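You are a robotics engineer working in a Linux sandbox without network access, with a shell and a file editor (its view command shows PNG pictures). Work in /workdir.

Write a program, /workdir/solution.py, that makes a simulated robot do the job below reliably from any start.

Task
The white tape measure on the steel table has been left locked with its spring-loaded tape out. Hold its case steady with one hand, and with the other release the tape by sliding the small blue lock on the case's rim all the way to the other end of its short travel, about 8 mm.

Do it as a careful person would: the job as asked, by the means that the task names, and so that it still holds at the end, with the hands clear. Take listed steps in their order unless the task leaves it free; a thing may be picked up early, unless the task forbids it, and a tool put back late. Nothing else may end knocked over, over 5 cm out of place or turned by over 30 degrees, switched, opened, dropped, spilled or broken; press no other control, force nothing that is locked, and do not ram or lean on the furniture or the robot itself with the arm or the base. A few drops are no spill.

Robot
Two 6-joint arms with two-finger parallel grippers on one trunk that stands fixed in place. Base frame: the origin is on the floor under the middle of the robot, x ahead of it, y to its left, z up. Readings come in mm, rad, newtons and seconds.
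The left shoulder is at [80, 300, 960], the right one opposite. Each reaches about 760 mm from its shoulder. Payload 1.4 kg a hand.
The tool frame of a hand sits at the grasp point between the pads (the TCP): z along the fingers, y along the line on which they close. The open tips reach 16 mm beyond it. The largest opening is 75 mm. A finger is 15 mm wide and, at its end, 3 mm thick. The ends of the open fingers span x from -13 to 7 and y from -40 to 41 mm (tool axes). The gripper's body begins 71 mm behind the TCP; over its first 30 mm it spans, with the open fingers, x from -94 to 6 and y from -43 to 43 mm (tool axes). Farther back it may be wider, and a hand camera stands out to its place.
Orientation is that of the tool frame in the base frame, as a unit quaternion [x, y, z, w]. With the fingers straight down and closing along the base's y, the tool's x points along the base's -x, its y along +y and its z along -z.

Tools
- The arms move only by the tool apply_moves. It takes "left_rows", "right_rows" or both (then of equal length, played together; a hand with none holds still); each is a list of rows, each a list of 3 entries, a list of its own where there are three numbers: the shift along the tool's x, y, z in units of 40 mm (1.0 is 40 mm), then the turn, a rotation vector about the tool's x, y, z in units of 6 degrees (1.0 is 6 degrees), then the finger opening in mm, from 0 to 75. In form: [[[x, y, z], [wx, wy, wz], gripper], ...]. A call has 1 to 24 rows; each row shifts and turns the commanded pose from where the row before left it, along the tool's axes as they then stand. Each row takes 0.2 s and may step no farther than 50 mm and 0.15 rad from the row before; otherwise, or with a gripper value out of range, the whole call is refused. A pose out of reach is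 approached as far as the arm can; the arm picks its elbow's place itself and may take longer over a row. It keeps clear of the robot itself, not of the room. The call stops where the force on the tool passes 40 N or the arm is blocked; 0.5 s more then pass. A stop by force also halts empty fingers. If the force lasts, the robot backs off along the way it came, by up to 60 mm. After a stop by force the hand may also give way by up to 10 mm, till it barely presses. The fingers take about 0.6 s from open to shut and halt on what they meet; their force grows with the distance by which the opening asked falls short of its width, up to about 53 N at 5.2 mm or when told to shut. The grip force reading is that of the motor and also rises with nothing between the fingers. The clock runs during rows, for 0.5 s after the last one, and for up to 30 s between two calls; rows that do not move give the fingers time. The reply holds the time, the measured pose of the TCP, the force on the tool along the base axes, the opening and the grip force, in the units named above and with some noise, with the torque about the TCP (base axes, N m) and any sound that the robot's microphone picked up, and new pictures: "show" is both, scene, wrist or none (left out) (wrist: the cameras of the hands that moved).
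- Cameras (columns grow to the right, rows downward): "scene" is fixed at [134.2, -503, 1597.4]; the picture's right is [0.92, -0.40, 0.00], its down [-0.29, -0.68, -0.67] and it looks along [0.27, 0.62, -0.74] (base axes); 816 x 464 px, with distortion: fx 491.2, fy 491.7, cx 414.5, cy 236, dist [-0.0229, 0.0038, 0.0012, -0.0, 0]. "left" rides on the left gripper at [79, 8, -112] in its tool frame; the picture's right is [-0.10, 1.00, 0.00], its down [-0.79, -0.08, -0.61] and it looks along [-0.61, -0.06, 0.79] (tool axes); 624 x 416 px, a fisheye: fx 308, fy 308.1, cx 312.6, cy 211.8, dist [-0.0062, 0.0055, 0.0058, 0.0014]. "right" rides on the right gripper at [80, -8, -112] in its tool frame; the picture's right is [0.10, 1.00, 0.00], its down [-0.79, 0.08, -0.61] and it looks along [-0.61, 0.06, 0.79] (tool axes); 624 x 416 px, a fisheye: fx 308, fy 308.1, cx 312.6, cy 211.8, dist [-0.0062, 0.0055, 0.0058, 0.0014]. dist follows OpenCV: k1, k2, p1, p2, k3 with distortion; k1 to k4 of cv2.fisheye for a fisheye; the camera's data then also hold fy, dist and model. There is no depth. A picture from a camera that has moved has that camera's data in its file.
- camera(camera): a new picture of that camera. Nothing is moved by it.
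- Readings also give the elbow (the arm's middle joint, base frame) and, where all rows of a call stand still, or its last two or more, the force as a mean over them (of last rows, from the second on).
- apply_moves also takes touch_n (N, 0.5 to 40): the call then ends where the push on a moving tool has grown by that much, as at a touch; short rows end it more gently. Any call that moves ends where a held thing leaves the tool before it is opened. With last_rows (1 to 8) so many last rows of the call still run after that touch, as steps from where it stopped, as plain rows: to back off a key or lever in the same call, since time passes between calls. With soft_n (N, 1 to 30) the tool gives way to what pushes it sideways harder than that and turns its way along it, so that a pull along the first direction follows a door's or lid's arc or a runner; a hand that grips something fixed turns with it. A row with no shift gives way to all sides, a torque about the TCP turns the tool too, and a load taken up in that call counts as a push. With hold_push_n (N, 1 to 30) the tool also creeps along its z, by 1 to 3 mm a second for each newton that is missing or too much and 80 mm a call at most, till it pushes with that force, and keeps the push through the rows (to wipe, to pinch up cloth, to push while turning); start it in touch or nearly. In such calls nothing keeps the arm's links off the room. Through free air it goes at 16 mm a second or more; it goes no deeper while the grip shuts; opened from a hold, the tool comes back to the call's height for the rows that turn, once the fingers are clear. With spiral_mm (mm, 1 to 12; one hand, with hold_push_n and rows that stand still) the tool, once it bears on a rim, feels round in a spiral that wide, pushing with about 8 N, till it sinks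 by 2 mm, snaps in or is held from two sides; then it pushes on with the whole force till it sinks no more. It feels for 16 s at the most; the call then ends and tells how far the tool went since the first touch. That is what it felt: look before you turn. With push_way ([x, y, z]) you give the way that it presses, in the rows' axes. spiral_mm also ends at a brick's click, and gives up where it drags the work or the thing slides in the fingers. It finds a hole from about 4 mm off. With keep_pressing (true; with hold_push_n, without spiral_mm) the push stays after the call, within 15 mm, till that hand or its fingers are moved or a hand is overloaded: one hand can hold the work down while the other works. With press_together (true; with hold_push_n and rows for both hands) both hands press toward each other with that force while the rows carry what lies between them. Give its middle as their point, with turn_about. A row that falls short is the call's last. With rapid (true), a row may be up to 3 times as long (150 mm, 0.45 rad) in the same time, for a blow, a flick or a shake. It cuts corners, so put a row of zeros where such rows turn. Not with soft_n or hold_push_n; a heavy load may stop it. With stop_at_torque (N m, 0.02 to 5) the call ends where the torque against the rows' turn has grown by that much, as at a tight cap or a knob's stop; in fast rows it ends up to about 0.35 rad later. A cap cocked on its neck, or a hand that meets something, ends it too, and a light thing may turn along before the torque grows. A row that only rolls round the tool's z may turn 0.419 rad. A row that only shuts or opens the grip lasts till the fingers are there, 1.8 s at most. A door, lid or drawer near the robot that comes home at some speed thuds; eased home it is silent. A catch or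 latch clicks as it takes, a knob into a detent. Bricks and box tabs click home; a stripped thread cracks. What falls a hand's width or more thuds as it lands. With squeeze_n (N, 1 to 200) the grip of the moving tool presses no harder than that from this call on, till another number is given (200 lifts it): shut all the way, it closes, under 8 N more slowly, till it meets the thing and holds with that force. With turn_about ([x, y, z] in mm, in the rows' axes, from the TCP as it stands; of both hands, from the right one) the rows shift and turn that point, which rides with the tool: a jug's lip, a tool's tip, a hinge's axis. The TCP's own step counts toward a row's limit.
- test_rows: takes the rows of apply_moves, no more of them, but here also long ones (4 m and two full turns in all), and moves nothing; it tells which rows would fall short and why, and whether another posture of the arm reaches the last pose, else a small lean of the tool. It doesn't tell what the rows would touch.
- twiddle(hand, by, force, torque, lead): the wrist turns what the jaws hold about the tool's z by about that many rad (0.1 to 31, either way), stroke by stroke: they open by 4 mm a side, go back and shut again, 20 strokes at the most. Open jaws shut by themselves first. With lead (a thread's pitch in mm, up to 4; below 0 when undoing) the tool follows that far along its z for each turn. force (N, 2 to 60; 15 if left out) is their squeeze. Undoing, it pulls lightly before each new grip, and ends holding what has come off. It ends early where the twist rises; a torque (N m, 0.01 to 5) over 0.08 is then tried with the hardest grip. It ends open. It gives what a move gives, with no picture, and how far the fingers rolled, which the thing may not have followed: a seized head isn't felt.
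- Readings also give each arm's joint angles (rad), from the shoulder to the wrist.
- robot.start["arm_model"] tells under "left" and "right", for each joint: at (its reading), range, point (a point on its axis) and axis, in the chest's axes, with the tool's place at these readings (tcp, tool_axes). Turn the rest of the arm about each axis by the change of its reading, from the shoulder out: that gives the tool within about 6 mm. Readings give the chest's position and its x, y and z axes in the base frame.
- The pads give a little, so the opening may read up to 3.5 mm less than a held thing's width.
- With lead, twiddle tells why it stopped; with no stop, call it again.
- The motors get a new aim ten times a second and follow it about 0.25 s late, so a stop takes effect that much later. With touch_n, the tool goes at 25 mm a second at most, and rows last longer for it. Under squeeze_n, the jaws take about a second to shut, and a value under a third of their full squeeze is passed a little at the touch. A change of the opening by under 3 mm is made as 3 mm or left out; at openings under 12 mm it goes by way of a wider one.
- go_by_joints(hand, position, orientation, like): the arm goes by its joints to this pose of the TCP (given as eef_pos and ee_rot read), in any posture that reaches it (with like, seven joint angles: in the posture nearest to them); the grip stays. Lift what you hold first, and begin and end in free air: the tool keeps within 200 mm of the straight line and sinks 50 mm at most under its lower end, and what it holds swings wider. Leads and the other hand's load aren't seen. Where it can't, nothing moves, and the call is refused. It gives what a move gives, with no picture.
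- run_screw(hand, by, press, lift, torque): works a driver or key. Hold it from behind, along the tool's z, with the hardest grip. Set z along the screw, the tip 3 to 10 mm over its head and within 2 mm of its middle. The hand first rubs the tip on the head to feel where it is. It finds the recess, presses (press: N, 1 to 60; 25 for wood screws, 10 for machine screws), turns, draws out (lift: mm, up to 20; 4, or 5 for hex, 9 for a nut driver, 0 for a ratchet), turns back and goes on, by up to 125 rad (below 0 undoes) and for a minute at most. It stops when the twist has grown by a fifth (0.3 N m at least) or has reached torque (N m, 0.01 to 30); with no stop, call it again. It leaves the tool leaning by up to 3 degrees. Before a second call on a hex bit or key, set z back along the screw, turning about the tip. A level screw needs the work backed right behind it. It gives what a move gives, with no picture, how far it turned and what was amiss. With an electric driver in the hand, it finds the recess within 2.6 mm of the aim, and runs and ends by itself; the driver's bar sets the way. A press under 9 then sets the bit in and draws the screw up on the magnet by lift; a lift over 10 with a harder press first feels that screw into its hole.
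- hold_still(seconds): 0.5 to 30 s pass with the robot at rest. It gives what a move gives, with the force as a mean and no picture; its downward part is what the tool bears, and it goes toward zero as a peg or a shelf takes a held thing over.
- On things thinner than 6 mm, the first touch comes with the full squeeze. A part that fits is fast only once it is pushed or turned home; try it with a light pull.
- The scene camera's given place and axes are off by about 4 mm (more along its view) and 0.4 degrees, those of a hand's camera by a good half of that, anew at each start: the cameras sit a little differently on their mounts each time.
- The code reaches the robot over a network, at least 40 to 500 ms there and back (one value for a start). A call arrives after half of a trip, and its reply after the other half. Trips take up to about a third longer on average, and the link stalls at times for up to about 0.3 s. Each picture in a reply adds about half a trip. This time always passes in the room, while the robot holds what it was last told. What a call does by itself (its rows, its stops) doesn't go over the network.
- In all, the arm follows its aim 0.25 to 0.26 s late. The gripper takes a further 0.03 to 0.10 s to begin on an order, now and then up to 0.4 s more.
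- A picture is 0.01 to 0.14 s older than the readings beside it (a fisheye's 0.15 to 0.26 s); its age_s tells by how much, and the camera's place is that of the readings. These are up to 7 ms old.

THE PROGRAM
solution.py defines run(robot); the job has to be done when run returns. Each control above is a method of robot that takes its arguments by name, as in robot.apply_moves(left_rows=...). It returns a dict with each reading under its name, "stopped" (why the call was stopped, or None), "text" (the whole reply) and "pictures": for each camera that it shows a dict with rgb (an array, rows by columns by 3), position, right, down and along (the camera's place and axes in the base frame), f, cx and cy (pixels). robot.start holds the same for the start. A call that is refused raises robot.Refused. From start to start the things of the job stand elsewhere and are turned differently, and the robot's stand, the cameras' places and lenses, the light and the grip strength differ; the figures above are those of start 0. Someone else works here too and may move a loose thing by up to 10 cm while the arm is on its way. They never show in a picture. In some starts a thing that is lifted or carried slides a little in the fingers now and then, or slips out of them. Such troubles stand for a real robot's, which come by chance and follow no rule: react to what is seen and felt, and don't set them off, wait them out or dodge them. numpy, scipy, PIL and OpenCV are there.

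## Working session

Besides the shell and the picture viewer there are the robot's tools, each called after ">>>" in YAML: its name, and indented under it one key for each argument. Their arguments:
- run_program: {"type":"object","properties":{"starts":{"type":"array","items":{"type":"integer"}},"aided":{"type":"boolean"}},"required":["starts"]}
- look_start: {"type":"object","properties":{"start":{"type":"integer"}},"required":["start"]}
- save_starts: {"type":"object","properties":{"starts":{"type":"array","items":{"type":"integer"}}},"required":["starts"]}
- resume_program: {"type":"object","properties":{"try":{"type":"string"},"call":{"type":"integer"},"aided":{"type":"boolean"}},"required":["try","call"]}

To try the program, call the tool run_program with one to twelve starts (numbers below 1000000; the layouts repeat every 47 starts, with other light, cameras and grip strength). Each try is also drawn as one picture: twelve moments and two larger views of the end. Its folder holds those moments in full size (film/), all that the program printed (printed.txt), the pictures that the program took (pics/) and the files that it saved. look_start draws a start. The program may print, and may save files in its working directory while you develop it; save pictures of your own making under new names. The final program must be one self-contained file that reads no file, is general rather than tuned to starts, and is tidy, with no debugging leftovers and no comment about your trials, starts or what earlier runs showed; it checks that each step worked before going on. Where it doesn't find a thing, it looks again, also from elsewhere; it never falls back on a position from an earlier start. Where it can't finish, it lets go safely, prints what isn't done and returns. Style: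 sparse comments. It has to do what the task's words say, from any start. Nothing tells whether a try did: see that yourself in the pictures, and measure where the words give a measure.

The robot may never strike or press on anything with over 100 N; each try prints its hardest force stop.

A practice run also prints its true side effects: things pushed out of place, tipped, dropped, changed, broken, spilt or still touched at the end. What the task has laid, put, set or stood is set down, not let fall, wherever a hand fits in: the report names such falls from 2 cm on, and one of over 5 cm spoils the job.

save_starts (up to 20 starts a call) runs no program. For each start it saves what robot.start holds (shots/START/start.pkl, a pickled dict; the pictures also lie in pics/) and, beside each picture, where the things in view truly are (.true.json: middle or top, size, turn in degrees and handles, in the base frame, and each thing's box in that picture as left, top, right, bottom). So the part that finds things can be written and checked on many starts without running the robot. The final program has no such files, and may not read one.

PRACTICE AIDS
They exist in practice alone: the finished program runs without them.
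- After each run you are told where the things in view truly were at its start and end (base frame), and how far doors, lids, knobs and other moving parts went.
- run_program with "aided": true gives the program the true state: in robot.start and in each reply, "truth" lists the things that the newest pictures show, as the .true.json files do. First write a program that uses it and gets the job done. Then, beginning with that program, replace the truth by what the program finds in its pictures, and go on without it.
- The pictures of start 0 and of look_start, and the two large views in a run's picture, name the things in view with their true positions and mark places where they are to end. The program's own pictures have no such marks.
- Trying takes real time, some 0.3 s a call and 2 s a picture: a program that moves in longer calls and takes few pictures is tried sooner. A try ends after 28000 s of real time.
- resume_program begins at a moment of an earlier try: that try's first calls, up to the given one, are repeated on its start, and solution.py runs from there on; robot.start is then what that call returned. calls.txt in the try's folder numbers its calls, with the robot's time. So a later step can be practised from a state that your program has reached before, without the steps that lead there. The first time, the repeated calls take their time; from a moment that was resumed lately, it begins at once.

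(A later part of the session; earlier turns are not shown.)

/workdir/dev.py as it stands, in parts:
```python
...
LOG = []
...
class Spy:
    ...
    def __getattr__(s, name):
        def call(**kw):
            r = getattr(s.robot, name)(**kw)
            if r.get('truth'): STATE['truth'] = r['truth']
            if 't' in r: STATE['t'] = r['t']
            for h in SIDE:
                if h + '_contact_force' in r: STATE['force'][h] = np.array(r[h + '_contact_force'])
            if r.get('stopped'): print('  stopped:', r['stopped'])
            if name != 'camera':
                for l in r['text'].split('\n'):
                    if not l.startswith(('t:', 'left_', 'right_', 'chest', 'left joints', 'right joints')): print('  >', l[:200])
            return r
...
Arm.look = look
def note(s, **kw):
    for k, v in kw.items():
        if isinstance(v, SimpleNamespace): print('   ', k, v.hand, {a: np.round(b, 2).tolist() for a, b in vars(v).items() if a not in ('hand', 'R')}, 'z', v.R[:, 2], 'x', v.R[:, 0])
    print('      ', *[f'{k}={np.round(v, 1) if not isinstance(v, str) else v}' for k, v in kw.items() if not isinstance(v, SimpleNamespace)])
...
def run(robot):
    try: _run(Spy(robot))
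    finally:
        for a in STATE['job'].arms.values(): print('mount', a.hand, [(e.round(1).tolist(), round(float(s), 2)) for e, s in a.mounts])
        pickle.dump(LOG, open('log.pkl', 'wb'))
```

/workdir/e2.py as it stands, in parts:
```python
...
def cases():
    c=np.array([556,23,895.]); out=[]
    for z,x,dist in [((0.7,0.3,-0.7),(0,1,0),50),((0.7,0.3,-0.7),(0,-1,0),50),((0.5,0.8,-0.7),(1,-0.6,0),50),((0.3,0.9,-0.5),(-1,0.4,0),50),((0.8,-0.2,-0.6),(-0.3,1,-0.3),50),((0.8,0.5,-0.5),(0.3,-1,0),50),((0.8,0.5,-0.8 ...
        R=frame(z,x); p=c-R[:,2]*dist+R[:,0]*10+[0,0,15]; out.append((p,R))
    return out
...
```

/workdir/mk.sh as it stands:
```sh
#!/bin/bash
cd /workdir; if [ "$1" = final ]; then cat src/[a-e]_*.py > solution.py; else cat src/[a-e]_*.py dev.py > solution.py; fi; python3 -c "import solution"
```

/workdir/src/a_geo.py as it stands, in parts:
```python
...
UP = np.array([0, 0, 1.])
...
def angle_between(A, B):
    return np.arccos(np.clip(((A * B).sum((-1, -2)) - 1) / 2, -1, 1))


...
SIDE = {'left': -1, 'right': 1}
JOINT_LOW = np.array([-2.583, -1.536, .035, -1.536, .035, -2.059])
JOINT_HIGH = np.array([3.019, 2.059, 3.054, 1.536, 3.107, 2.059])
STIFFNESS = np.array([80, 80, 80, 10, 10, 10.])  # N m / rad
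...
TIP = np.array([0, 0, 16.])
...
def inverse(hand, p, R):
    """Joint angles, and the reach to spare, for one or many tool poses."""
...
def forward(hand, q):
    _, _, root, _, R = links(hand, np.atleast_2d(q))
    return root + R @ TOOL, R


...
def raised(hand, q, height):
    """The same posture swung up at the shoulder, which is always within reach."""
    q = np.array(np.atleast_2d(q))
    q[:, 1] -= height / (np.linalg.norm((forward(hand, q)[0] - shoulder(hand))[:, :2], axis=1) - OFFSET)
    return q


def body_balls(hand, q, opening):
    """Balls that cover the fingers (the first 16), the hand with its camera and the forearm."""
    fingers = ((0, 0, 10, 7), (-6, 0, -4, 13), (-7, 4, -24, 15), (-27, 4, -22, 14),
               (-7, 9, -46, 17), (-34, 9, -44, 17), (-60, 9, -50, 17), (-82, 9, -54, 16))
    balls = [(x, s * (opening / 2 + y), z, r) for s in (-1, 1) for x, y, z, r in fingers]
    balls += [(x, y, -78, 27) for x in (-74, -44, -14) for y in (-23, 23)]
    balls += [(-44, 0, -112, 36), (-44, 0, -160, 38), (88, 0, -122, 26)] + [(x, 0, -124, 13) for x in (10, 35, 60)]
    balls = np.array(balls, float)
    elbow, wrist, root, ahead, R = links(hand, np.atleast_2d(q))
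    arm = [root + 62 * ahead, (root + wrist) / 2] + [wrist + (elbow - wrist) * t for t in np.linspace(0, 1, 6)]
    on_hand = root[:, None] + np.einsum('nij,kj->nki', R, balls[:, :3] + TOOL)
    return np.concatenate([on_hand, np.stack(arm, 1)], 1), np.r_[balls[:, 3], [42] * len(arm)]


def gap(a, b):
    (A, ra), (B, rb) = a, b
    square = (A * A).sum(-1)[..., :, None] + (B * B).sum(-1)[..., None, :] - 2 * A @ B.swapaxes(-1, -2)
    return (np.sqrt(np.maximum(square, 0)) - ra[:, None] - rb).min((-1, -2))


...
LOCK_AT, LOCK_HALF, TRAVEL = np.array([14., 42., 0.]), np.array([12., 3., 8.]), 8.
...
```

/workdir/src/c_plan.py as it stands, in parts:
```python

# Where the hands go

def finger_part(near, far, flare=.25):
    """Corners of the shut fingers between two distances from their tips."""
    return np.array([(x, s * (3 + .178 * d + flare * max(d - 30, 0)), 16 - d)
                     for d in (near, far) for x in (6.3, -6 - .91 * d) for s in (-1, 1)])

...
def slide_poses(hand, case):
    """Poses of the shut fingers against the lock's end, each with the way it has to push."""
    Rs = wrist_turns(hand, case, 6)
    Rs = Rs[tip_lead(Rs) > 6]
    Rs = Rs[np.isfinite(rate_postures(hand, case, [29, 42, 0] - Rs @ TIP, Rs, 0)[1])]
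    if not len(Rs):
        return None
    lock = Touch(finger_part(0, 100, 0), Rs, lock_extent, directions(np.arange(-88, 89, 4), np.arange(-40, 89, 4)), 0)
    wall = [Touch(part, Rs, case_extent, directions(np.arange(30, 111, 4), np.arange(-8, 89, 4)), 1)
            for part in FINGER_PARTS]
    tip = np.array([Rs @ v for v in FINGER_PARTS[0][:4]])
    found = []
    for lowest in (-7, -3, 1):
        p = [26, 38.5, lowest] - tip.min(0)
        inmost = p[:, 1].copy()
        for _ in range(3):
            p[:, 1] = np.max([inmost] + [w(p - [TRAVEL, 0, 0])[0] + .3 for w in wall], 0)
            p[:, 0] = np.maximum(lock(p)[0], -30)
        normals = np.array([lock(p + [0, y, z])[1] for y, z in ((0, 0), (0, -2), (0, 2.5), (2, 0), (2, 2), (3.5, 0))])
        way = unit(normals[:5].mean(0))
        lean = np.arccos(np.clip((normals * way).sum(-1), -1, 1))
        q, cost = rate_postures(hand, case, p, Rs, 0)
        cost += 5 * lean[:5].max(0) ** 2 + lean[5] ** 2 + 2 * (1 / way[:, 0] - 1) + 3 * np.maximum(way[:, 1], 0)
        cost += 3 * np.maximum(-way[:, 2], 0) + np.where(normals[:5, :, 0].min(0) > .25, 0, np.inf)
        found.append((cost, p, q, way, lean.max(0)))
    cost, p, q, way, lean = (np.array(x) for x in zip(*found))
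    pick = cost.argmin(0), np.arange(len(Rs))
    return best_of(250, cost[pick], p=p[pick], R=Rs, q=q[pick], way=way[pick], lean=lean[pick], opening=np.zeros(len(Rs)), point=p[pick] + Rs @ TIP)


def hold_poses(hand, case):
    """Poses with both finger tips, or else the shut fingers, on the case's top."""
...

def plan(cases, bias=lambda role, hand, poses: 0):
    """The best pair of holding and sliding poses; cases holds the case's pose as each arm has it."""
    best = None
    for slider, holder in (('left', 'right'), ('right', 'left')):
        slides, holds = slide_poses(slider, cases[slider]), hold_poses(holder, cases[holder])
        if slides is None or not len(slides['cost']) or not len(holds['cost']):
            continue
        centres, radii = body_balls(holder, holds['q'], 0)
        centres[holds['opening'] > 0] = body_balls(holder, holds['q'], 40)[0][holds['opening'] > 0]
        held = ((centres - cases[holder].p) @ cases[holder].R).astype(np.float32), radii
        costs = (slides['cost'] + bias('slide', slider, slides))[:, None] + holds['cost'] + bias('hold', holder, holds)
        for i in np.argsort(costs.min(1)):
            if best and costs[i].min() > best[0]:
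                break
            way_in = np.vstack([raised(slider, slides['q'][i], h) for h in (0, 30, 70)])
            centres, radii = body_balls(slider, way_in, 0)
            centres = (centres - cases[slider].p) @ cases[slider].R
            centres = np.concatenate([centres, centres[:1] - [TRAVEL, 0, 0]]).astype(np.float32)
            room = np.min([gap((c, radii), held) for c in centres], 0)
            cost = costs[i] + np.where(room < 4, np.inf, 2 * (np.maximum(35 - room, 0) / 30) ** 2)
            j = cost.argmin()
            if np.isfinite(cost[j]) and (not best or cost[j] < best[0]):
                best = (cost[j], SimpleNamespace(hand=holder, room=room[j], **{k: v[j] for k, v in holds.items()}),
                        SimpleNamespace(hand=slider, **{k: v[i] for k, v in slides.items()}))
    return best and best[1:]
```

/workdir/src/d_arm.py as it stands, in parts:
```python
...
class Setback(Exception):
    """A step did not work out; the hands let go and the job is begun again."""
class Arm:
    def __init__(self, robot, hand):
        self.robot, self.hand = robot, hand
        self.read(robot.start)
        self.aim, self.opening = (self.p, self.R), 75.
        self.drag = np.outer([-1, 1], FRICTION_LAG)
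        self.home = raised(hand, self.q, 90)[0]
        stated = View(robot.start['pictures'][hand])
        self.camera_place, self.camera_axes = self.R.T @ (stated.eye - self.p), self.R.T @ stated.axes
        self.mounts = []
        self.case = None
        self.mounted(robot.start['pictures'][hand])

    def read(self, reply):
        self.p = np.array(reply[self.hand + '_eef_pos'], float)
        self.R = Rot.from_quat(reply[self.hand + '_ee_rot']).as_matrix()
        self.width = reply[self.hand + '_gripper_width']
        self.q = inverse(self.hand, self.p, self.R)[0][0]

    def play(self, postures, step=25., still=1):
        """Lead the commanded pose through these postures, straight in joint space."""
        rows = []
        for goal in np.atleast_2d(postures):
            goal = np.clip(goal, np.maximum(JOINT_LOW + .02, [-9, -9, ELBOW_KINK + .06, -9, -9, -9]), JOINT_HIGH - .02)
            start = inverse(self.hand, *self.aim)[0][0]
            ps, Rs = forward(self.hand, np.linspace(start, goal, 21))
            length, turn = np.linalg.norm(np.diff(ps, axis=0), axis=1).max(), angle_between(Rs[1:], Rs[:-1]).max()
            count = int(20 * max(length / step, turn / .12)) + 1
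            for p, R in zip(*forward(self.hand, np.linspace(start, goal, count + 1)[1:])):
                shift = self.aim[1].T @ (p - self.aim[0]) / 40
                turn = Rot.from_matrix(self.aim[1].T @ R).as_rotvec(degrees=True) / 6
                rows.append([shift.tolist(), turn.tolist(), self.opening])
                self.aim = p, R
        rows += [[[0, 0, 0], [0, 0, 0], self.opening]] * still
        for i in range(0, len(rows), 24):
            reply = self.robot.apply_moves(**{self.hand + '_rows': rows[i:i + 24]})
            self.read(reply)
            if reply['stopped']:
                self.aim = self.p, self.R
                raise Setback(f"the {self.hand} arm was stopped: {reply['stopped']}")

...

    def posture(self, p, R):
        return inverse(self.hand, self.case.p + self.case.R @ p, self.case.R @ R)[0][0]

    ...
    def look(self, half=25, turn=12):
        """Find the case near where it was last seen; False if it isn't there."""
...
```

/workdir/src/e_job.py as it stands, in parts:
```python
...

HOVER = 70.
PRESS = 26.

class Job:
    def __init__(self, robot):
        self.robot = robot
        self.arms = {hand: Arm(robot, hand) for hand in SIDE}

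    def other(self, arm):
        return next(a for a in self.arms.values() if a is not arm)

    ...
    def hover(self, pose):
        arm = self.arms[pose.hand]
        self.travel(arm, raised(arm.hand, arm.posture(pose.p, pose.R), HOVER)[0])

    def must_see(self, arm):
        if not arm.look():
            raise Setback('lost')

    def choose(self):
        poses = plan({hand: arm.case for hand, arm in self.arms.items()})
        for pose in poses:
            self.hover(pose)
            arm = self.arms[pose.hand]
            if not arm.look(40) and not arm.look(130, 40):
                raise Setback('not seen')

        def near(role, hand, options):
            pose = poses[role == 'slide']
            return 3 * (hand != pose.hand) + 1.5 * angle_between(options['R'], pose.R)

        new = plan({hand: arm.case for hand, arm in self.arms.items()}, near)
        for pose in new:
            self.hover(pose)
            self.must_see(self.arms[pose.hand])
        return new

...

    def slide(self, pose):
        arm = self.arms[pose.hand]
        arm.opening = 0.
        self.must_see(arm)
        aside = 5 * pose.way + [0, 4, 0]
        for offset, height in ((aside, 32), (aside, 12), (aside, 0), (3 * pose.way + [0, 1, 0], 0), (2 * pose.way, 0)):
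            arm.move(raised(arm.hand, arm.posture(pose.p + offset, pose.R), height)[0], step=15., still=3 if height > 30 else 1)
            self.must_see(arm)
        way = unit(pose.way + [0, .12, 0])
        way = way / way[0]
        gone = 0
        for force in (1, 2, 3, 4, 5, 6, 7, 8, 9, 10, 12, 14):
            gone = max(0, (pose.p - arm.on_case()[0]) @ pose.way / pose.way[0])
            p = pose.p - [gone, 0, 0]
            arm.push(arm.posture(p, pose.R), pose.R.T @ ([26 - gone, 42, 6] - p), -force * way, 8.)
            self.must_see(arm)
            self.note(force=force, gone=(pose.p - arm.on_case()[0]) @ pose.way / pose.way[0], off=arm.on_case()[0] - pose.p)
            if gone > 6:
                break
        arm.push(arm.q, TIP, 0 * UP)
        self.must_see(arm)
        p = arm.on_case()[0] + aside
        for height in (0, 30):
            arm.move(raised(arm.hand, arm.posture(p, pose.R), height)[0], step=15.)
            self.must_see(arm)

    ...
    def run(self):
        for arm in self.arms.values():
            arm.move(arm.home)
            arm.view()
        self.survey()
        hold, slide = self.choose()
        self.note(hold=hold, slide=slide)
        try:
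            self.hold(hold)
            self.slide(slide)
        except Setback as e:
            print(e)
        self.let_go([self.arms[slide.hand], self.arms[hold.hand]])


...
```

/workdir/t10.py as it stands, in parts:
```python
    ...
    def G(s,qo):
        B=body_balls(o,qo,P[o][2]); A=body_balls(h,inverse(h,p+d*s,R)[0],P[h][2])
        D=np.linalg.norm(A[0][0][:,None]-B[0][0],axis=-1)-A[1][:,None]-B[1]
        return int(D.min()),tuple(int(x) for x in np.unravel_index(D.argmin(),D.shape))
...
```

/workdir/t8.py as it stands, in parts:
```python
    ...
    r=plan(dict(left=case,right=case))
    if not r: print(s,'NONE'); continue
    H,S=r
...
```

```bash
cd /workdir && sed -i 's/D=np.linalg.norm(A\[0\]\[0\]\[:,None\]-B\[0\]\[0\],axis=-1)-A\[1\]\[:,None\]-B\[1\]/&; D[24:28]=D[:,24:28]=999; D[:16,:16]=999/' t10.py && python3 t10.py 012_start15 | grep -E "^left|^right" | awk '{print}' | grep -E "would meet|\(-[0-9]+, " | cut -c1-110 | head -70
```

```text
left 75 free, min gap (-24, (4, 20)) ghost (0, (0, 20))
left 0 free, min gap (-15, (2, 20)) ghost (25, (0, 20))
left 0 can't take tha s 132.0 gap meas (-13, (0, 20)) ghost (47, (0, 29))
left 75 can't take tha s 139.0 gap meas (-14, (0, 20)) ghost (45, (0, 29))
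left 75 can't take tha s 136.0 gap meas (-17, (1, 20)) ghost (41, (0, 23))
left 0 would meet the s 138.0 gap meas (16, (20, 0)) ghost (33, (20, 4))
left 0 can't take tha s 106.0 gap meas (-3, (20, 10)) ghost (27, (0, 21))
left 0 can't take tha s 119.0 gap meas (-4, (2, 20)) ghost (46, (0, 22))
left 0 can't take tha s 133.0 gap meas (-17, (1, 20)) ghost (35, (0, 23))
left 75 can't take tha s 125.0 gap meas (-5, (0, 20)) ghost (54, (0, 29))
left 0 free, min gap (-32, (20, 20)) ghost (-16, (0, 21))
left 0 free, min gap (-38, (20, 4)) ghost (-25, (1, 20))
left 0 free, min gap (-2, (5, 20)) ghost (16, (0, 20))
left 75 free, min gap (-26, (4, 20)) ghost (8, (0, 20))
left 0 free, min gap (-24, (21, 2)) ghost (-21, (1, 21))
left 75 can't take tha s 109.0 gap meas (-5, (20, 12)) ghost (15, (0, 21))
left 0 free, min gap (-33, (4, 20)) ghost (2, (0, 22))
left 0 is stretched s 137.0 gap meas (-22, (20, 9)) ghost (24, (2, 21))
left 0 free, min gap (-29, (20, 20)) ghost (-21, (0, 21))
left 75 can't take tha s 120.0 gap meas (-10, (20, 21)) ghost (0, (0, 21))
left 75 can't take tha s 138.0 gap meas (-32, (21, 1)) ghost (-14, (1, 21))
left 0 free, min gap (-33, (4, 20)) ghost (7, (0, 22))
left 0 free, min gap (-32, (18, 10)) ghost (-19, (1, 21))
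left 0 can't take tha s 107.0 gap meas (-1, (20, 10)) ghost (38, (0, 21))
left 75 can't take tha s 118.0 gap meas (-3, (4, 20)) ghost (31, (0, 21))
left 0 free, min gap (-24, (19, 1)) ghost (-20, (1, 21))
left 75 free, min gap (-36, (20, 4)) ghost (-17, (2, 20))
left 0 can't take tha s 139.0 gap meas (-27, (2, 20)) ghost (19, (0, 22))
left 0 can't take tha s 138.0 gap meas (-13, (0, 20)) ghost (47, (0, 29))
left 75 would meet the s 138.0 gap meas (-21, (20, 1)) ghost (8, (4, 20))
left 0 can't take tha s 136.0 gap meas (-25, (4, 20)) ghost (15, (0, 22))
left 0 free, min gap (-29, (20, 2)) ghost (-11, (2, 21))
left 75 free, min gap (-17, (18, 4)) ghost (-7, (1, 20))
left 0 would meet the s 138.0 gap meas (-12, (20, 9)) ghost (16, (4, 21))
left 75 free, min gap (-38, (20, 20)) ghost (-9, (0, 21))
left 0 would meet the s 138.0 gap meas (-8, (18, 0)) ghost (16, (20, 20))
left 75 free, min gap (-15, (1, 20)) ghost (41, (0, 23))
left 75 can't take tha s 136.0 gap meas (-13, (0, 20)) ghost (48, (0, 29))
left 0 free, min gap (-9, (1, 20)) ghost (35, (0, 20))
```

```bash
cd /workdir && cat > t11.py <<'E'
import pickle,re,sys
exec(open('src/a_geo.py').read())
np.set_printoptions(precision=0,suppress=True,linewidth=200)
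cls=[range(0,16),range(16,22),[22],[23],range(24,28),[28,29],range(30,36)]
print('fing body m1 m2 cam wrist fore')
for run,lag in (('011_start0',0),('012_start15',0),('012_start15',1)):
    P,out=pickle.load(open(f'runs/{run}/probe.pkl','rb'))
    Q={h:inverse(h,*P[h][:2])[0] for h in P}; C=dict(Q)
    if '012' in run: C['right']=Q['right']+[0.006, 0.138, 0.083, 0.089, 0.268, 0.003]
    for H in SIDE:
        free=[];hit=[]
        for h,d,g,t in out:
            if h!=H: continue
            o='left' if h=='right' else 'right'
            m=re.search(r'\(row (\d+): ([^;]*); short by ([\d.]+)',t); p,R=forward(h,C[h])
            def G(s):
                B=body_balls(o,(C if lag else Q)[o],P[o][2]); A=body_balls(h,inverse(h,p+d*s,R)[0],P[h][2])
                D=np.linalg.norm(A[0][0][:,None]-B[0][0],axis=-1)-A[1][:,None]-B[1]
                return np.array([[D[np.ix_(a,b)].min() for b in cls] for a in cls])
            n=int(m[1]) if m else 25
            free+=[G(6*k) for k in range(1,n)]
            if m and 'meet' in m[2]: hit.append((n,G(6*n)))
        F=np.min(free,0); print(run,lag,H,'free min\n',F)
        for n,g in hit:
            i=np.unravel_index((g-F).argmin(),g.shape); print('   hit row',n,tuple(map(int,i)),g[i].round(),F[i].round(),'| closest',tuple(map(int,np.unravel_index(g.argmin(),g.shape))),g.min().round())
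E
python3 t11.py
```

```text
fing body m1 m2 cam wrist fore
011_start0 0 left free min
 [[-31. -37. -24.  21.   2.  27.  82.]
 [-40. -38. -17.  11.  14.  12.  72.]
 [-27.  -8.  14.  42.  51.  22.  99.]
 [ -2.  20.  45.  61.  80.  17. 106.]
 [-24. -48. -17.  16.   9.  -8.  29.]
 [  2.  25.  64.  75. 102.  18. 102.]
 [ 12.  30.  53.  58. 110.  -3.  68.]]
   hit row 15 (5, 2) 60.0 64.0 | closest (2, 0) -31.0
   hit row 24 (4, 5) -7.0 -8.0 | closest (0, 1) -28.0
   hit row 21 (4, 2) -21.0 -17.0 | closest (4, 1) -34.0
   hit row 18 (2, 0) -28.0 -27.0 | closest (1, 1) -34.0
   hit row 13 (6, 4) 106.0 110.0 | closest (2, 0) -29.0
   hit row 1 (6, 1) 47.0 30.0 | closest (1, 0) 8.0
   hit row 17 (3, 1) 19.0 20.0 | closest (1, 0) -28.0
   hit row 9 (6, 1) 38.0 30.0 | closest (4, 0) 4.0
   hit row 19 (2, 0) -30.0 -27.0 | closest (1, 1) -40.0
   hit row 18 (4, 3) 10.0 16.0 | closest (4, 1) -27.0
   hit row 13 (5, 2) 63.0 64.0 | closest (2, 0) -17.0
   hit row 15 (2, 0) -31.0 -27.0 | closest (2, 0) -31.0
   hit row 18 (3, 1) 16.0 20.0 | closest (1, 0) -33.0
011_start0 0 right free min
 [[-23. -40. -16.  10. -33.  16.   6.]
 [-24. -31.   7.  30. -44.  38.  20.]
 [ -1.   5.  41.  62. -29.  72.  52.]
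 [ 44.  42.  78.  89.  11.  96.  59.]
 [ 47.  49.  87. 112.  24. 124. 121.]
 [ 56.  35.  53.  56. -22.  48.  13.]
 [119. 114. 143. 147.  53. 142.  89.]]
   hit row 1 (5, 6) 29.0 13.0 | closest (0, 1) 2.0
   hit row 1 (5, 6) 29.0 13.0 | closest (0, 1) 1.0
   hit row 1 (5, 6) 29.0 13.0 | closest (0, 1) 3.0
   hit row 1 (5, 6) 28.0 13.0 | closest (0, 1) 4.0
   hit row 1 (5, 6) 28.0 13.0 | closest (0, 1) 1.0
   hit row 22 (3, 0) 39.0 44.0 | closest (1, 1) -35.0
   hit row 1 (5, 6) 29.0 13.0 | closest (0, 1) 2.0
   hit row 1 (5, 6) 30.0 13.0 | closest (0, 1) 2.0
   hit row 1 (5, 6) 29.0 13.0 | closest (0, 1) 6.0
   hit row 1 (5, 6) 28.0 13.0 | closest (0, 1) 2.0
   hit row 1 (5, 6) 27.0 13.0 | closest (0, 1) 3.0
   hit row 1 (5, 6) 31.0 13.0 | closest (0, 1) 11.0
   hit row 1 (5, 6) 31.0 13.0 | closest (0, 1) 2.0
   hit row 1 (5, 6) 27.0 13.0 | closest (0, 1) 2.0
   hit row 1 (5, 6) 30.0 13.0 | closest (0, 1) 1.0
   hit row 1 (5, 6) 30.0 13.0 | closest (0, 1) 3.0
   hit row 1 (5, 6) 25.0 13.0 | closest (0, 1) 4.0
   hit row 1 (5, 6) 28.0 13.0 | closest (0, 1) 1.0
   hit row 1 (5, 6) 26.0 13.0 | closest (0, 1) 2.0
012_start15 0 left free min
 [[-27. -34.   8.  43.   1.  64.  82.]
 [-38. -38.  -2.  29. -32.  44.  63.]
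 [-16.   0.  35.  66. -19.  74.  90.]
 [ 19.  25.  59.  80. -18.  84.  92.]
 [-20. -11.  23.  43.   8.  53.  35.]
 [ 11.   5.  29.  44. -56.  34.  48.]
 [ 71.  72.  99. 109.  -4. 103. 101.]]
   hit row 24 (5, 0) 13.0 11.0 | closest (5, 0) 13.0
   hit row 24 (2, 0) -21.0 -16.0 | closest (2, 0) -21.0
   hit row 24 (6, 0) 65.0 71.0 | closest (4, 0) -10.0
   hit row 24 (5, 0) 5.0 11.0 | closest (1, 0) -6.0
012_start15 0 right free min
 [[  3.  41.  80. 118.  62. 126. 175.]
 [ 15.  32.  73. 107.  52. 105. 159.]
 [ 36.  59. 100. 130.  75. 114. 174.]
 [ 51.  69. 108. 132.  79. 107. 165.]
 [-36. -45.  -6.  24. -23.  -2.  69.]
 [ 43.  57.  98. 126.  69.  90. 151.]
 [ 69.  57.  94. 117.  60.  91. 144.]]
012_start15 1 left free min
 [[ -9. -26.  -1.  19. -38.  27.  41.]
 [ 23.  13.  21.  22. -50.  20.  26.]
 [ 62.  50.  63.  63. -54.  58.  62.]
 [ 99.  84.  97.  90. -13.  79.  76.]
 [ 35.  14.  31.  30. -37.  31.  10.]
 [ 99.  79.  86.  70. -22.  49.  40.]
 [158. 138. 149. 137.  40. 116. 105.]]
   hit row 24 (5, 0) 93.0 99.0 | closest (5, 4) -22.0
   hit row 24 (5, 2) 80.0 86.0 | closest (2, 4) -21.0
   hit row 24 (6, 2) 144.0 149.0 | closest (3, 4) -18.0
   hit row 24 (5, 1) 73.0 79.0 | closest (5, 4) -27.0
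012_start15 1 right free min
 [[  3.  41.  80. 118.  62. 126. 175.]
 [ 15.  32.  73. 107.  52. 105. 159.]
 [ 36.  59. 100. 130.  75. 114. 174.]
 [ 51.  69. 108. 132.  79. 107. 165.]
 [-36. -45.  -6.  24. -23.  -2.  69.]
 [ 43.  57.  98. 126.  69.  90. 151.]
 [ 69.  57.  94. 117.  60.  91. 144.]]
```

```bash
cd /workdir && python3 - <<'E'
s=open('src/c_plan.py').read()
i=s.index('def plan(')
s=s[:i]+'''def balls_on_case(hand, q, opening, case):
    centres, radii = body_balls(hand, q, opening)
    return ((centres - case.p) @ case.R).astype(np.float32), radii + LINK_MARGIN * (radii > 40)


def best_pair(holder, holds, slider, slides, cases):
    """The cheapest holding and sliding poses that leave each other room, with their cost."""
    best = np.inf, None, None
    if not len(holds['cost']):
        return best
    centres, radii = balls_on_case(holder, holds['q'], 0, cases[holder])
    for opening in set(holds['opening']) - {0}:
        these = holds['opening'] == opening
        centres[these] = balls_on_case(holder, holds['q'][these], opening, cases[holder])[0]
    for i in np.argsort(slides['cost']):
        if slides['cost'][i] + holds['cost'].min() > best[0]:
            break
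        q = slides['q'][i]
        loaded = q + give(slider, q, TIP, cases[slider].R @ slides['way'][i] * -8 / slides['way'][i, 0])
        way_in = np.vstack([raised(slider, q, h) for h in (0, 30, HOVER)] + [loaded])
        moving = balls_on_case(slider, way_in, 0, cases[slider])[0]
        room = np.min([gap((c, radii), (centres, radii)) for c in (*moving[:3], moving[0] - [TRAVEL, 0, 0])]
                      + [gap((moving[3, radii > 35], radii[radii > 35]), (centres, radii)) + 10], 0)
        cost = slides['cost'][i] + holds['cost'] + np.where(room < 4, np.inf, 2 * (np.maximum(35 - room, 0) / 30) ** 2)
        j = cost.argmin()
        if cost[j] < best[0]:
            best = (cost[j], SimpleNamespace(hand=holder, room=room[j], **{k: v[j] for k, v in holds.items()}),
                    SimpleNamespace(hand=slider, **{k: v[i] for k, v in slides.items()}))
    return best


def plan(cases):
    """Holding and sliding poses; cases holds the case's pose as each arm has it."""
    pairs = [best_pair(holder, hold_poses(holder, cases[holder]), slider, slide_poses(slider, cases[slider]), cases)
             for slider, holder in (('left', 'right'), ('right', 'left'))]
    return min(pairs, key=lambda pair: pair[0])[1:]
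'''
s=s.replace("""    if not len(Rs):
        return None
""","""    if not len(Rs):
        return dict(cost=[], R=Rs)
""")
s=s.replace("""# Where the hands go
""","""# Where the hands go

HOVER = 70.
LINK_MARGIN = 25.

""")
open('src/c_plan.py','w').write(s)
s=open('src/a_geo.py').read()
s=s.replace('''def body_balls(''','''def give(hand, q, point, force):
    """How far each joint has to aim past q for a point of the tool to bear with this force."""
    ps, Rs = forward(hand, np.vstack([q, q + 1e-5 * np.eye(6)]))
    at = ps + Rs @ point
    return (at[1:] - at[0]) / 1e-2 @ force / STIFFNESS


def body_balls(''')
open('src/a_geo.py','w').write(s)

s=open('src/d_arm.py').read()
a=s.index('    def play('); b=s.index('    def posture(')
s=s[:a]+'''    def rows_to(self, aim, goal, step):
        start = inverse(self.hand, *aim)[0][0]
        ps, Rs = forward(self.hand, np.linspace(start, goal, 21))
        length, turn = np.linalg.norm(np.diff(ps, axis=0), axis=1).max(), angle_between(Rs[1:], Rs[:-1]).max()
        count = int(20 * max(length / step, turn / .12)) + 1
        for p, R in zip(*forward(self.hand, np.linspace(start, goal, count + 1)[1:])):
            turn = Rot.from_matrix(aim[1].T @ R).as_rotvec(degrees=True)
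            yield [(aim[1].T @ (p - aim[0]) / 40).tolist(), (turn / 6).tolist(), self.opening], (p, R)
            aim = p, R

    def play(self, postures, step=25., still=1, rows_a_call=24):
        """Lead the commanded pose through these postures, straight in joint space."""
        path = [(None, self.aim)]
        for goal in np.atleast_2d(postures):
            goal = np.clip(goal, JOINT_LOW + [.02, .02, .27, .02, .02, .02], JOINT_HIGH - .02)
            path += self.rows_to(path[-1][1], goal, step)
        for i in range(1, len(path), rows_a_call - still):
            rows, aims = zip(*path[i:i + rows_a_call - still])
            rest = [[[0, 0, 0], [0, 0, 0], self.opening]] * still * (aims[-1] is path[-1][1])
            order = {self.hand + '_rows': [*rows, *rest]}
            if 'fall short' in self.robot.test_rows(**order)['text']:
                raise Setback(f"the {self.hand} arm can't go where it should")
            reply = self.robot.apply_moves(**order)
            for arm in self.both:
                arm.read(reply)
            self.aim = aims[-1]
            if reply['stopped'] or 'out of reach' in reply['text']:
                self.aim = self.p, self.R
                raise Setback(f"the {self.hand} arm was held up: {reply['stopped'] or 'out of reach'}")

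    def lag(self):
        return inverse(self.hand, *self.aim)[0][0] - self.q

    def move(self, q, via=(), step=25., still=1):
        """Go to a posture, aiming past it by what each joint's friction holds back."""
        start = self.q
        rest = q - (via[-1] if len(via) else start)
        way = np.where(abs(rest) > .0015, np.sign(rest), 0)
        self.play([*via, q + np.choose((way + 1).astype(int), [self.drag[0], self.drag.mean(0), self.drag[1]])], step, still)
        for joint in np.flatnonzero((self.q - start) * way > .002):
            side = int(way[joint] > 0)
            self.drag[side, joint] += .6 * (np.clip(self.lag()[joint], -.025, .025) - self.drag[side, joint])

    def push(self, q, point, force):
        """Stay at q and bear on a point (tool axes) with a force (case axes), through the joints' give."""
        self.play(q + self.drag.mean(0) + give(self.hand, q, point, self.case.R @ force), 12., 1, 4)

'''+s[b:]
s=s.replace("""    def __init__(self, robot, hand):
        self.robot, self.hand = robot, hand
""","""    def __init__(self, robot, hand, both):
        self.robot, self.hand, self.both = robot, hand, both
""")
open('src/d_arm.py','w').write(s)

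s=open('src/e_job.py').read()
s=s.replace("HOVER = 70.\n","")
s=s.replace("""        self.arms = {hand: Arm(robot, hand) for hand in SIDE}
""","""        self.arms = {}
        self.arms.update({hand: Arm(robot, hand, self.arms.values()) for hand in SIDE})
""")
a=s.index('    def choose('); b=s.index('    def slide(')
s=s[:a]+'''    def cases(self):
        return {hand: arm.case for hand, arm in self.arms.items()}

    def choose(self):
        hold, slide = plan(self.cases())
        holder, slider = self.arms[hold.hand], self.arms[slide.hand]
        self.hover(hold)
        if not holder.look(40) and not holder.look(130, 40):
            raise Setback('not seen')
        holds = hold_poses(hold.hand, holder.case)
        holds['cost'] += angle_between(holds['R'], hold.R)
        _, hold, slide = best_pair(hold.hand, holds, slide.hand, slide_poses(slide.hand, slider.case), self.cases())
        self.hover(hold)
        self.must_see(holder)
        return hold, slide

    def hold(self, pose):
        arm = self.arms[pose.hand]
        arm.opening = float(pose.opening)
        for height in (30, 14, 5):
            arm.move(raised(arm.hand, arm.posture(pose.p, pose.R), height)[0], still=2)
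            self.must_see(arm)
        point = pose.R.T @ (pose.point - pose.p)
        for force in (3, 10, 18, PRESS):
            arm.push(arm.posture(pose.p, pose.R), point, -force * UP)
            self.must_see(arm)
            self.note(press=force, lag=arm.lag() * 100)

    def bring(self, pose):
        arm = self.arms[pose.hand]
        holder = self.other(arm)
        arm.opening = 0.
        self.hover(pose)
        if not arm.look(40):
            raise Setback('not seen')
        slides = slide_poses(arm.hand, arm.case)
        slides['cost'] += angle_between(slides['R'], pose.R)
        held = dict(cost=np.zeros(1), q=holder.q[None], opening=np.array([holder.opening]))
        _, held, pose = best_pair(holder.hand, held, arm.hand, slides, self.cases())
        self.note(slide=pose, room=held.room)
        self.hover(pose)
        self.must_see(arm)
        return pose

'''+s[b:]
s=s.replace("""        arm.opening = 0.
        self.must_see(arm)
        aside""","""        aside""")
s=s.replace("step=15., still=3 if height > 30 else 1)","step=15.)")
s=s.replace("-force * way, 8.)","-force * way)")
s=s.replace("""        gone = 0
        for force in""","""        before = arm.case
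        for force in""")
s=s.replace("""            if gone > 6:
""","""            if gone > 6 or angle_between(arm.case.R, before.R) > .07:
""")
s=s.replace("self.slide(slide)","self.slide(self.bring(slide))")
open('src/e_job.py','w').write(s)
s=open('dev.py').read()
s=s.replace("if name != 'camera':","if name == 'test_rows':\n                if 'every row' not in r['text']: print('  test>', r['text'][:300])\n            elif name != 'camera':")
s=s.replace("'right joints')","'right joints', 'stops so far')")
s=s.replace("def note(","""MOVES = []
_move = Arm.move
def move(s, q, *a, **k):
    q0, c0 = s.q, s.q + s.lag()
    _move(s, q, *a, **k)
    MOVES.append((s.hand, q0, c0, q, s.q + s.lag(), s.q, len(a[0]) if a else 0))
Arm.move = move
def note(""")
s=s.replace("pickle.dump(LOG, open('log.pkl', 'wb'))","pickle.dump(LOG, open('log.pkl', 'wb')); pickle.dump(MOVES, open('moves.pkl', 'wb'))")
open('dev.py','w').write(s)
E
./mk.sh; sed -i 's/if not r:/if r[0] is None:/' t8.py; python3 t8.py | cut -c1-170
```

```text
[[0.3 0.5 1.4 0.6 1.2 0.7]]
[[0.3 0.5 1.4 0.6 1.2 0.7]]
0 n210 r c 0.5 way [0.99 0.   0.14] lean 0 tip [33. 41.  4.] z [ 0.07 -0.77 -0.63] sp 83 | H c 0.5 40.0 [ 8. -4.] tilt 30 sp 75 room 15 3.2s
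1 n356 r c 0.1 way [1. 0. 0.] lean 0 tip [31. 45. -1.] z [-0.64  0.3  -0.7 ] sp 37 | H c 1.6 0.0 [0. 0.] tilt 45 sp 39 room 42 0.4s
2 n 27 l c 1.8 way [ 0.55 -0.08  0.83] lean 16 tip [38. 47.  4.] z [ 0.72  0.11 -0.68] sp 29 | H c 1.8 0.0 [0. 0.] tilt 47 sp 61 room 26 0.5s
3 n308 r c 0.0 way [1. 0. 0.] lean 0 tip [29. 45.  0.] z [-0.52 -0.17 -0.84] sp 88 | H c 0.1 40.0 [0. 0.] tilt 30 sp 53 room 36 3.0s
4 n269 r c 1.3 way [0.96 0.28 0.  ] lean 4 tip [28. 45. -0.] z [-0.65 -0.28 -0.71] sp 164 | H c 0.8 40.0 [ 8. -4.] tilt 30 sp 23 room 33 4.0s
5 n301 r c 1.6 way [ 1.   -0.04  0.  ] lean 2 tip [28. 45.  0.] z [-0.84  0.12 -0.53] sp 7 | H c 1.1 40.0 [-4. -8.] tilt 42 sp 33 room 28 0.6s
6 n 96 l c 2.6 way [0.88 0.47 0.1 ] lean 7 tip [34. 43.  4.] z [ 0.43 -0.73 -0.53] sp 22 | H c 0.9 40.0 [-8.  0.] tilt 42 sp 31 room 26 0.7s
7 n 23 l c 2.7 way [ 0.48 -0.14  0.87] lean 0 tip [47. 48.  1.] z [ 0.76  0.31 -0.57] sp 26 | H c 3.3 0.0 [-4. -8.] tilt 62 sp 16 room 22 0.3s
8 n302 r c 0.0 way [1. 0. 0.] lean 0 tip [29. 45.  0.] z [-0.52 -0.17 -0.84] sp 117 | H c 0.6 40.0 [0. 0.] tilt 30 sp 15 room 36 3.5s
9 n345 r c 0.5 way [1. 0. 0.] lean 8 tip [30. 45.  0.] z [-0.74  0.28 -0.61] sp 28 | H c 0.9 40.0 [-8.  0.] tilt 42 sp 31 room 27 0.3s
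10 n285 r c 0.3 way [1.   0.07 0.  ] lean 0 tip [28. 45. -0.] z [-0.58 -0.19 -0.79] sp 65 | H c 1.3 40.0 [-4. -8.] tilt 42 sp 20 room 26 2.1s
11 n227 l c 0.0 way [ 1.   -0.04  0.  ] lean 2 tip [29. 45. -0.] z [-0.61 -0.07 -0.79] sp 138 | H c 0.9 40.0 [-8.  0.] tilt 30 sp 15 room 18 5.3s
12 n221 r c 0.2 way [ 1.   -0.04  0.07] lean 8 tip [33. 41.  3.] z [-0.   -0.62 -0.79] sp 129 | H c 0.4 40.0 [-4. -8.] tilt 30 sp 39 room 27 4.0s
13 n155 l c 0.1 way [1.   0.   0.03] lean 2 tip [32. 42.  3.] z [-0.13 -0.61 -0.78] sp 169 | H c 1.1 40.0 [-8.  0.] tilt 42 sp 22 room 22 4.4s
14 n351 r c 0.1 way [1. 0. 0.] lean 0 tip [28. 45. -0.] z [-0.68 -0.06 -0.73] sp 43 | H c 0.4 40.0 [0. 0.] tilt 36 sp 40 room 27 1.2s
15 n149 l c 0.0 way [1. 0. 0.] lean 8 tip [32. 42. -4.] z [-0.36 -0.27 -0.89] sp 51 | H c 0.1 40.0 [0. 0.] tilt 30 sp 50 room 27 3.3s
16 n209 r c 0.3 way [1. 0. 0.] lean 0 tip [32. 41.  3.] z [-0.03 -0.77 -0.63] sp 81 | H c 1.0 40.0 [ 8. -4.] tilt 30 sp 26 room 9 3.2s
17 n295 r c 0.1 way [1. 0. 0.] lean 0 tip [29. 45.  0.] z [-0.59 -0.21 -0.78] sp 139 | H c 0.8 40.0 [-8.  0.] tilt 42 sp 37 room 29 2.9s
18 n217 r c 0.8 way [1. 0. 0.] lean 0 tip [32. 40.  4.] z [-0.02 -0.83 -0.55] sp 26 | H c 0.5 40.0 [ 8. -4.] tilt 30 sp 47 room 9 2.6s
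19 n304 r c 0.2 way [1. 0. 0.] lean 4 tip [28. 45.  1.] z [-0.61 -0.25 -0.75] sp 134 | H c 0.6 40.0 [0. 0.] tilt 42 sp 42 room 30 2.5s
20 n189 l c 0.2 way [1. 0. 0.] lean 0 tip [32. 42.  0.] z [-0.5  -0.01 -0.86] sp 38 | H c 2.1 0.0 [0. 0.] tilt 62 sp 37 room 31 1.6s
21 n309 r c 0.0 way [1. 0. 0.] lean 0 tip [29. 45.  0.] z [-0.52 -0.17 -0.84] sp 95 | H c 0.1 40.0 [0. 0.] tilt 30 sp 39 room 34 3.8s
22 n291 r c 0.3 way [1.   0.03 0.  ] lean 2 tip [28. 45. -0.] z [-0.7  -0.09 -0.71] sp 168 | H c 0.1 40.0 [0. 0.] tilt 30 sp 43 room 37 3.5s
23 n130 l c 0.3 way [1. 0. 0.] lean 0 tip [32. 42. -1.] z [-0.14 -0.64 -0.76] sp 26 | H c 1.8 0.0 [0. 0.] tilt 53 sp 37 room 35 0.7s
24 n285 r c 0.8 way [1.   0.07 0.  ] lean 0 tip [28. 45. -1.] z [-0.73 -0.04 -0.68] sp 39 | H c 0.4 40.0 [0. 0.] tilt 30 sp 24 room 29 2.5s
25 n128 l c 0.0 way [1. 0. 0.] lean 0 tip [32. 41.  4.] z [-0.16 -0.58 -0.8 ] sp 69 | H c 1.6 0.0 [0. 0.] tilt 44 sp 45 room 35 1.8s
26 n156 l c 0.3 way [1.   0.07 0.  ] lean 4 tip [32. 42.  0.] z [-0.32 -0.49 -0.81] sp 46 | H c 1.9 0.0 [0. 0.] tilt 55 sp 38 room 40 2.3s
27 n 41 l c 0.6 way [0.88 0.   0.47] lean 0 tip [35. 44.  4.] z [ 0.45  0.02 -0.89] sp 22 | H c 3.0 0.0 [-4. -8.] tilt 62 sp 17 room 33 0.5s
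28 n 36 l c 1.1 way [ 0.67 -0.04  0.74] lean 14 tip [37. 45.  3.] z [ 0.59 -0.06 -0.81] sp 34 | H c 1.6 0.0 [0. 0.] tilt 39 sp 50 room 30 1.3s
29 n352 r c 0.3 way [1. 0. 0.] lean 24 tip [31. 45. -1.] z [-0.61  0.35 -0.71] sp 42 | H c 0.2 40.0 [0. 0.] tilt 30 sp 35 room 28 0.6s
30 n327 r c 1.3 way [ 0.99 -0.17  0.  ] lean 10 tip [30. 45. -0.] z [-0.77  0.31 -0.55] sp 13 | H c 0.2 40.0 [0. 0.] tilt 30 sp 26 room 41 0.7s
31 n263 r c 1.3 way [0.98 0.21 0.  ] lean 0 tip [28. 45. -1.] z [-0.71 -0.16 -0.68] sp 223 | H c 1.2 40.0 [ 8. -4.] tilt 30 sp 15 room 32 7.4s
32 n222 r c 0.3 way [1. 0. 0.] lean 0 tip [32. 41.  3.] z [-0.07 -0.77 -0.63] sp 90 | H c 0.2 40.0 [0. 0.] tilt 30 sp 59 room 20 2.8s
33 n219 l c 1.1 way [1.   0.07 0.  ] lean 0 tip [28. 45.  1.] z [-0.7  -0.32 -0.64] sp 102 | H c 2.0 0.0 [0. 8.] tilt 55 sp 39 room 19 2.8s
34 n114 l c 1.0 way [0.99 0.07 0.14] lean 0 tip [33. 40.  4.] z [ 0.1  -0.81 -0.57] sp 25 | H c 1.7 0.0 [0. 0.] tilt 44 sp 34 room 32 0.6s
35 n 39 l c 3.1 way [ 0.5  -0.07  0.87] lean 14 tip [39. 47.  4.] z [ 0.76  0.11 -0.63] sp 2 | H c 2.0 0.0 [-8.  0.] tilt 47 sp 35 room 23 0.3s
36 n121 l c 0.6 way [1.   0.   0.07] lean 0 tip [33. 41.  4.] z [ 0.02 -0.77 -0.64] sp 24 | H c 1.8 0.0 [0. 0.] tilt 53 sp 39 room 38 0.5s
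37 n154 l c 0.0 way [1. 0. 0.] lean 8 tip [32. 42. -4.] z [-0.36 -0.26 -0.89] sp 46 | H c 0.4 40.0 [-8.  0.] tilt 30 sp 30 room 33 3.4s
38 n179 l c 0.7 way [1. 0. 0.] lean 0 tip [33. 42. -1.] z [-0.06 -0.66 -0.75] sp 222 | H c 0.4 40.0 [-8.  0.] tilt 30 sp 42 room 30 6.5s
39 n126 l c 0.0 way [1. 0. 0.] lean 0 tip [32. 42.  3.] z [-0.09 -0.37 -0.92] sp 42 | H c 1.8 0.0 [0. 0.] tilt 55 sp 34 room 39 1.0s
40 n 41 l c 0.9 way [0.75 0.04 0.66] lean 9 tip [36. 45.  3.] z [ 0.51 -0.12 -0.85] sp 45 | H c 1.6 0.0 [0. 0.] tilt 39 sp 40 room 29 1.8s
41 n337 r c 0.8 way [ 0.99 -0.13  0.  ] lean 7 tip [30. 45. -0.] z [-0.77  0.33 -0.55] sp 28 | H c 1.1 40.0 [-4. -8.] tilt 42 sp 30 room 27 0.3s
42 n226 r c 0.2 way [1.   0.03 0.  ] lean 6 tip [33. 41.  4.] z [-0.03 -0.69 -0.72] sp 63 | H c 0.5 40.0 [-4. -8.] tilt 30 sp 31 room 24 3.1s
43 n109 l c 1.1 way [0.98 0.   0.21] lean 6 tip [33. 40.  5.] z [ 0.1  -0.86 -0.5 ] sp 27 | H c 0.7 40.0 [0. 0.] tilt 42 sp 34 room 27 1.4s
44 n 33 l c 1.4 way [ 0.66 -0.09  0.74] lean 16 tip [36. 46.  4.] z [ 0.62  0.09 -0.78] sp 20 | H c 1.9 0.0 [ 8. -4.] tilt 39 sp 55 room 27 1.0s
45 n 77 l c 1.6 way [0.71 0.18 0.69] lean 5 tip [33. 45.  4.] z [ 0.55 -0.29 -0.78] sp 25 | H c 1.8 0.0 [0. 0.] tilt 55 sp 60 room 35 0.4s
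46 n187 l c 1.7 way [0.99 0.15 0.03] lean 7 tip [28. 45.  1.] z [-0.71 -0.35 -0.61] sp 23 | H c 1.7 0.0 [0. 8.] tilt 47 sp 37 room 39 2.8s
```

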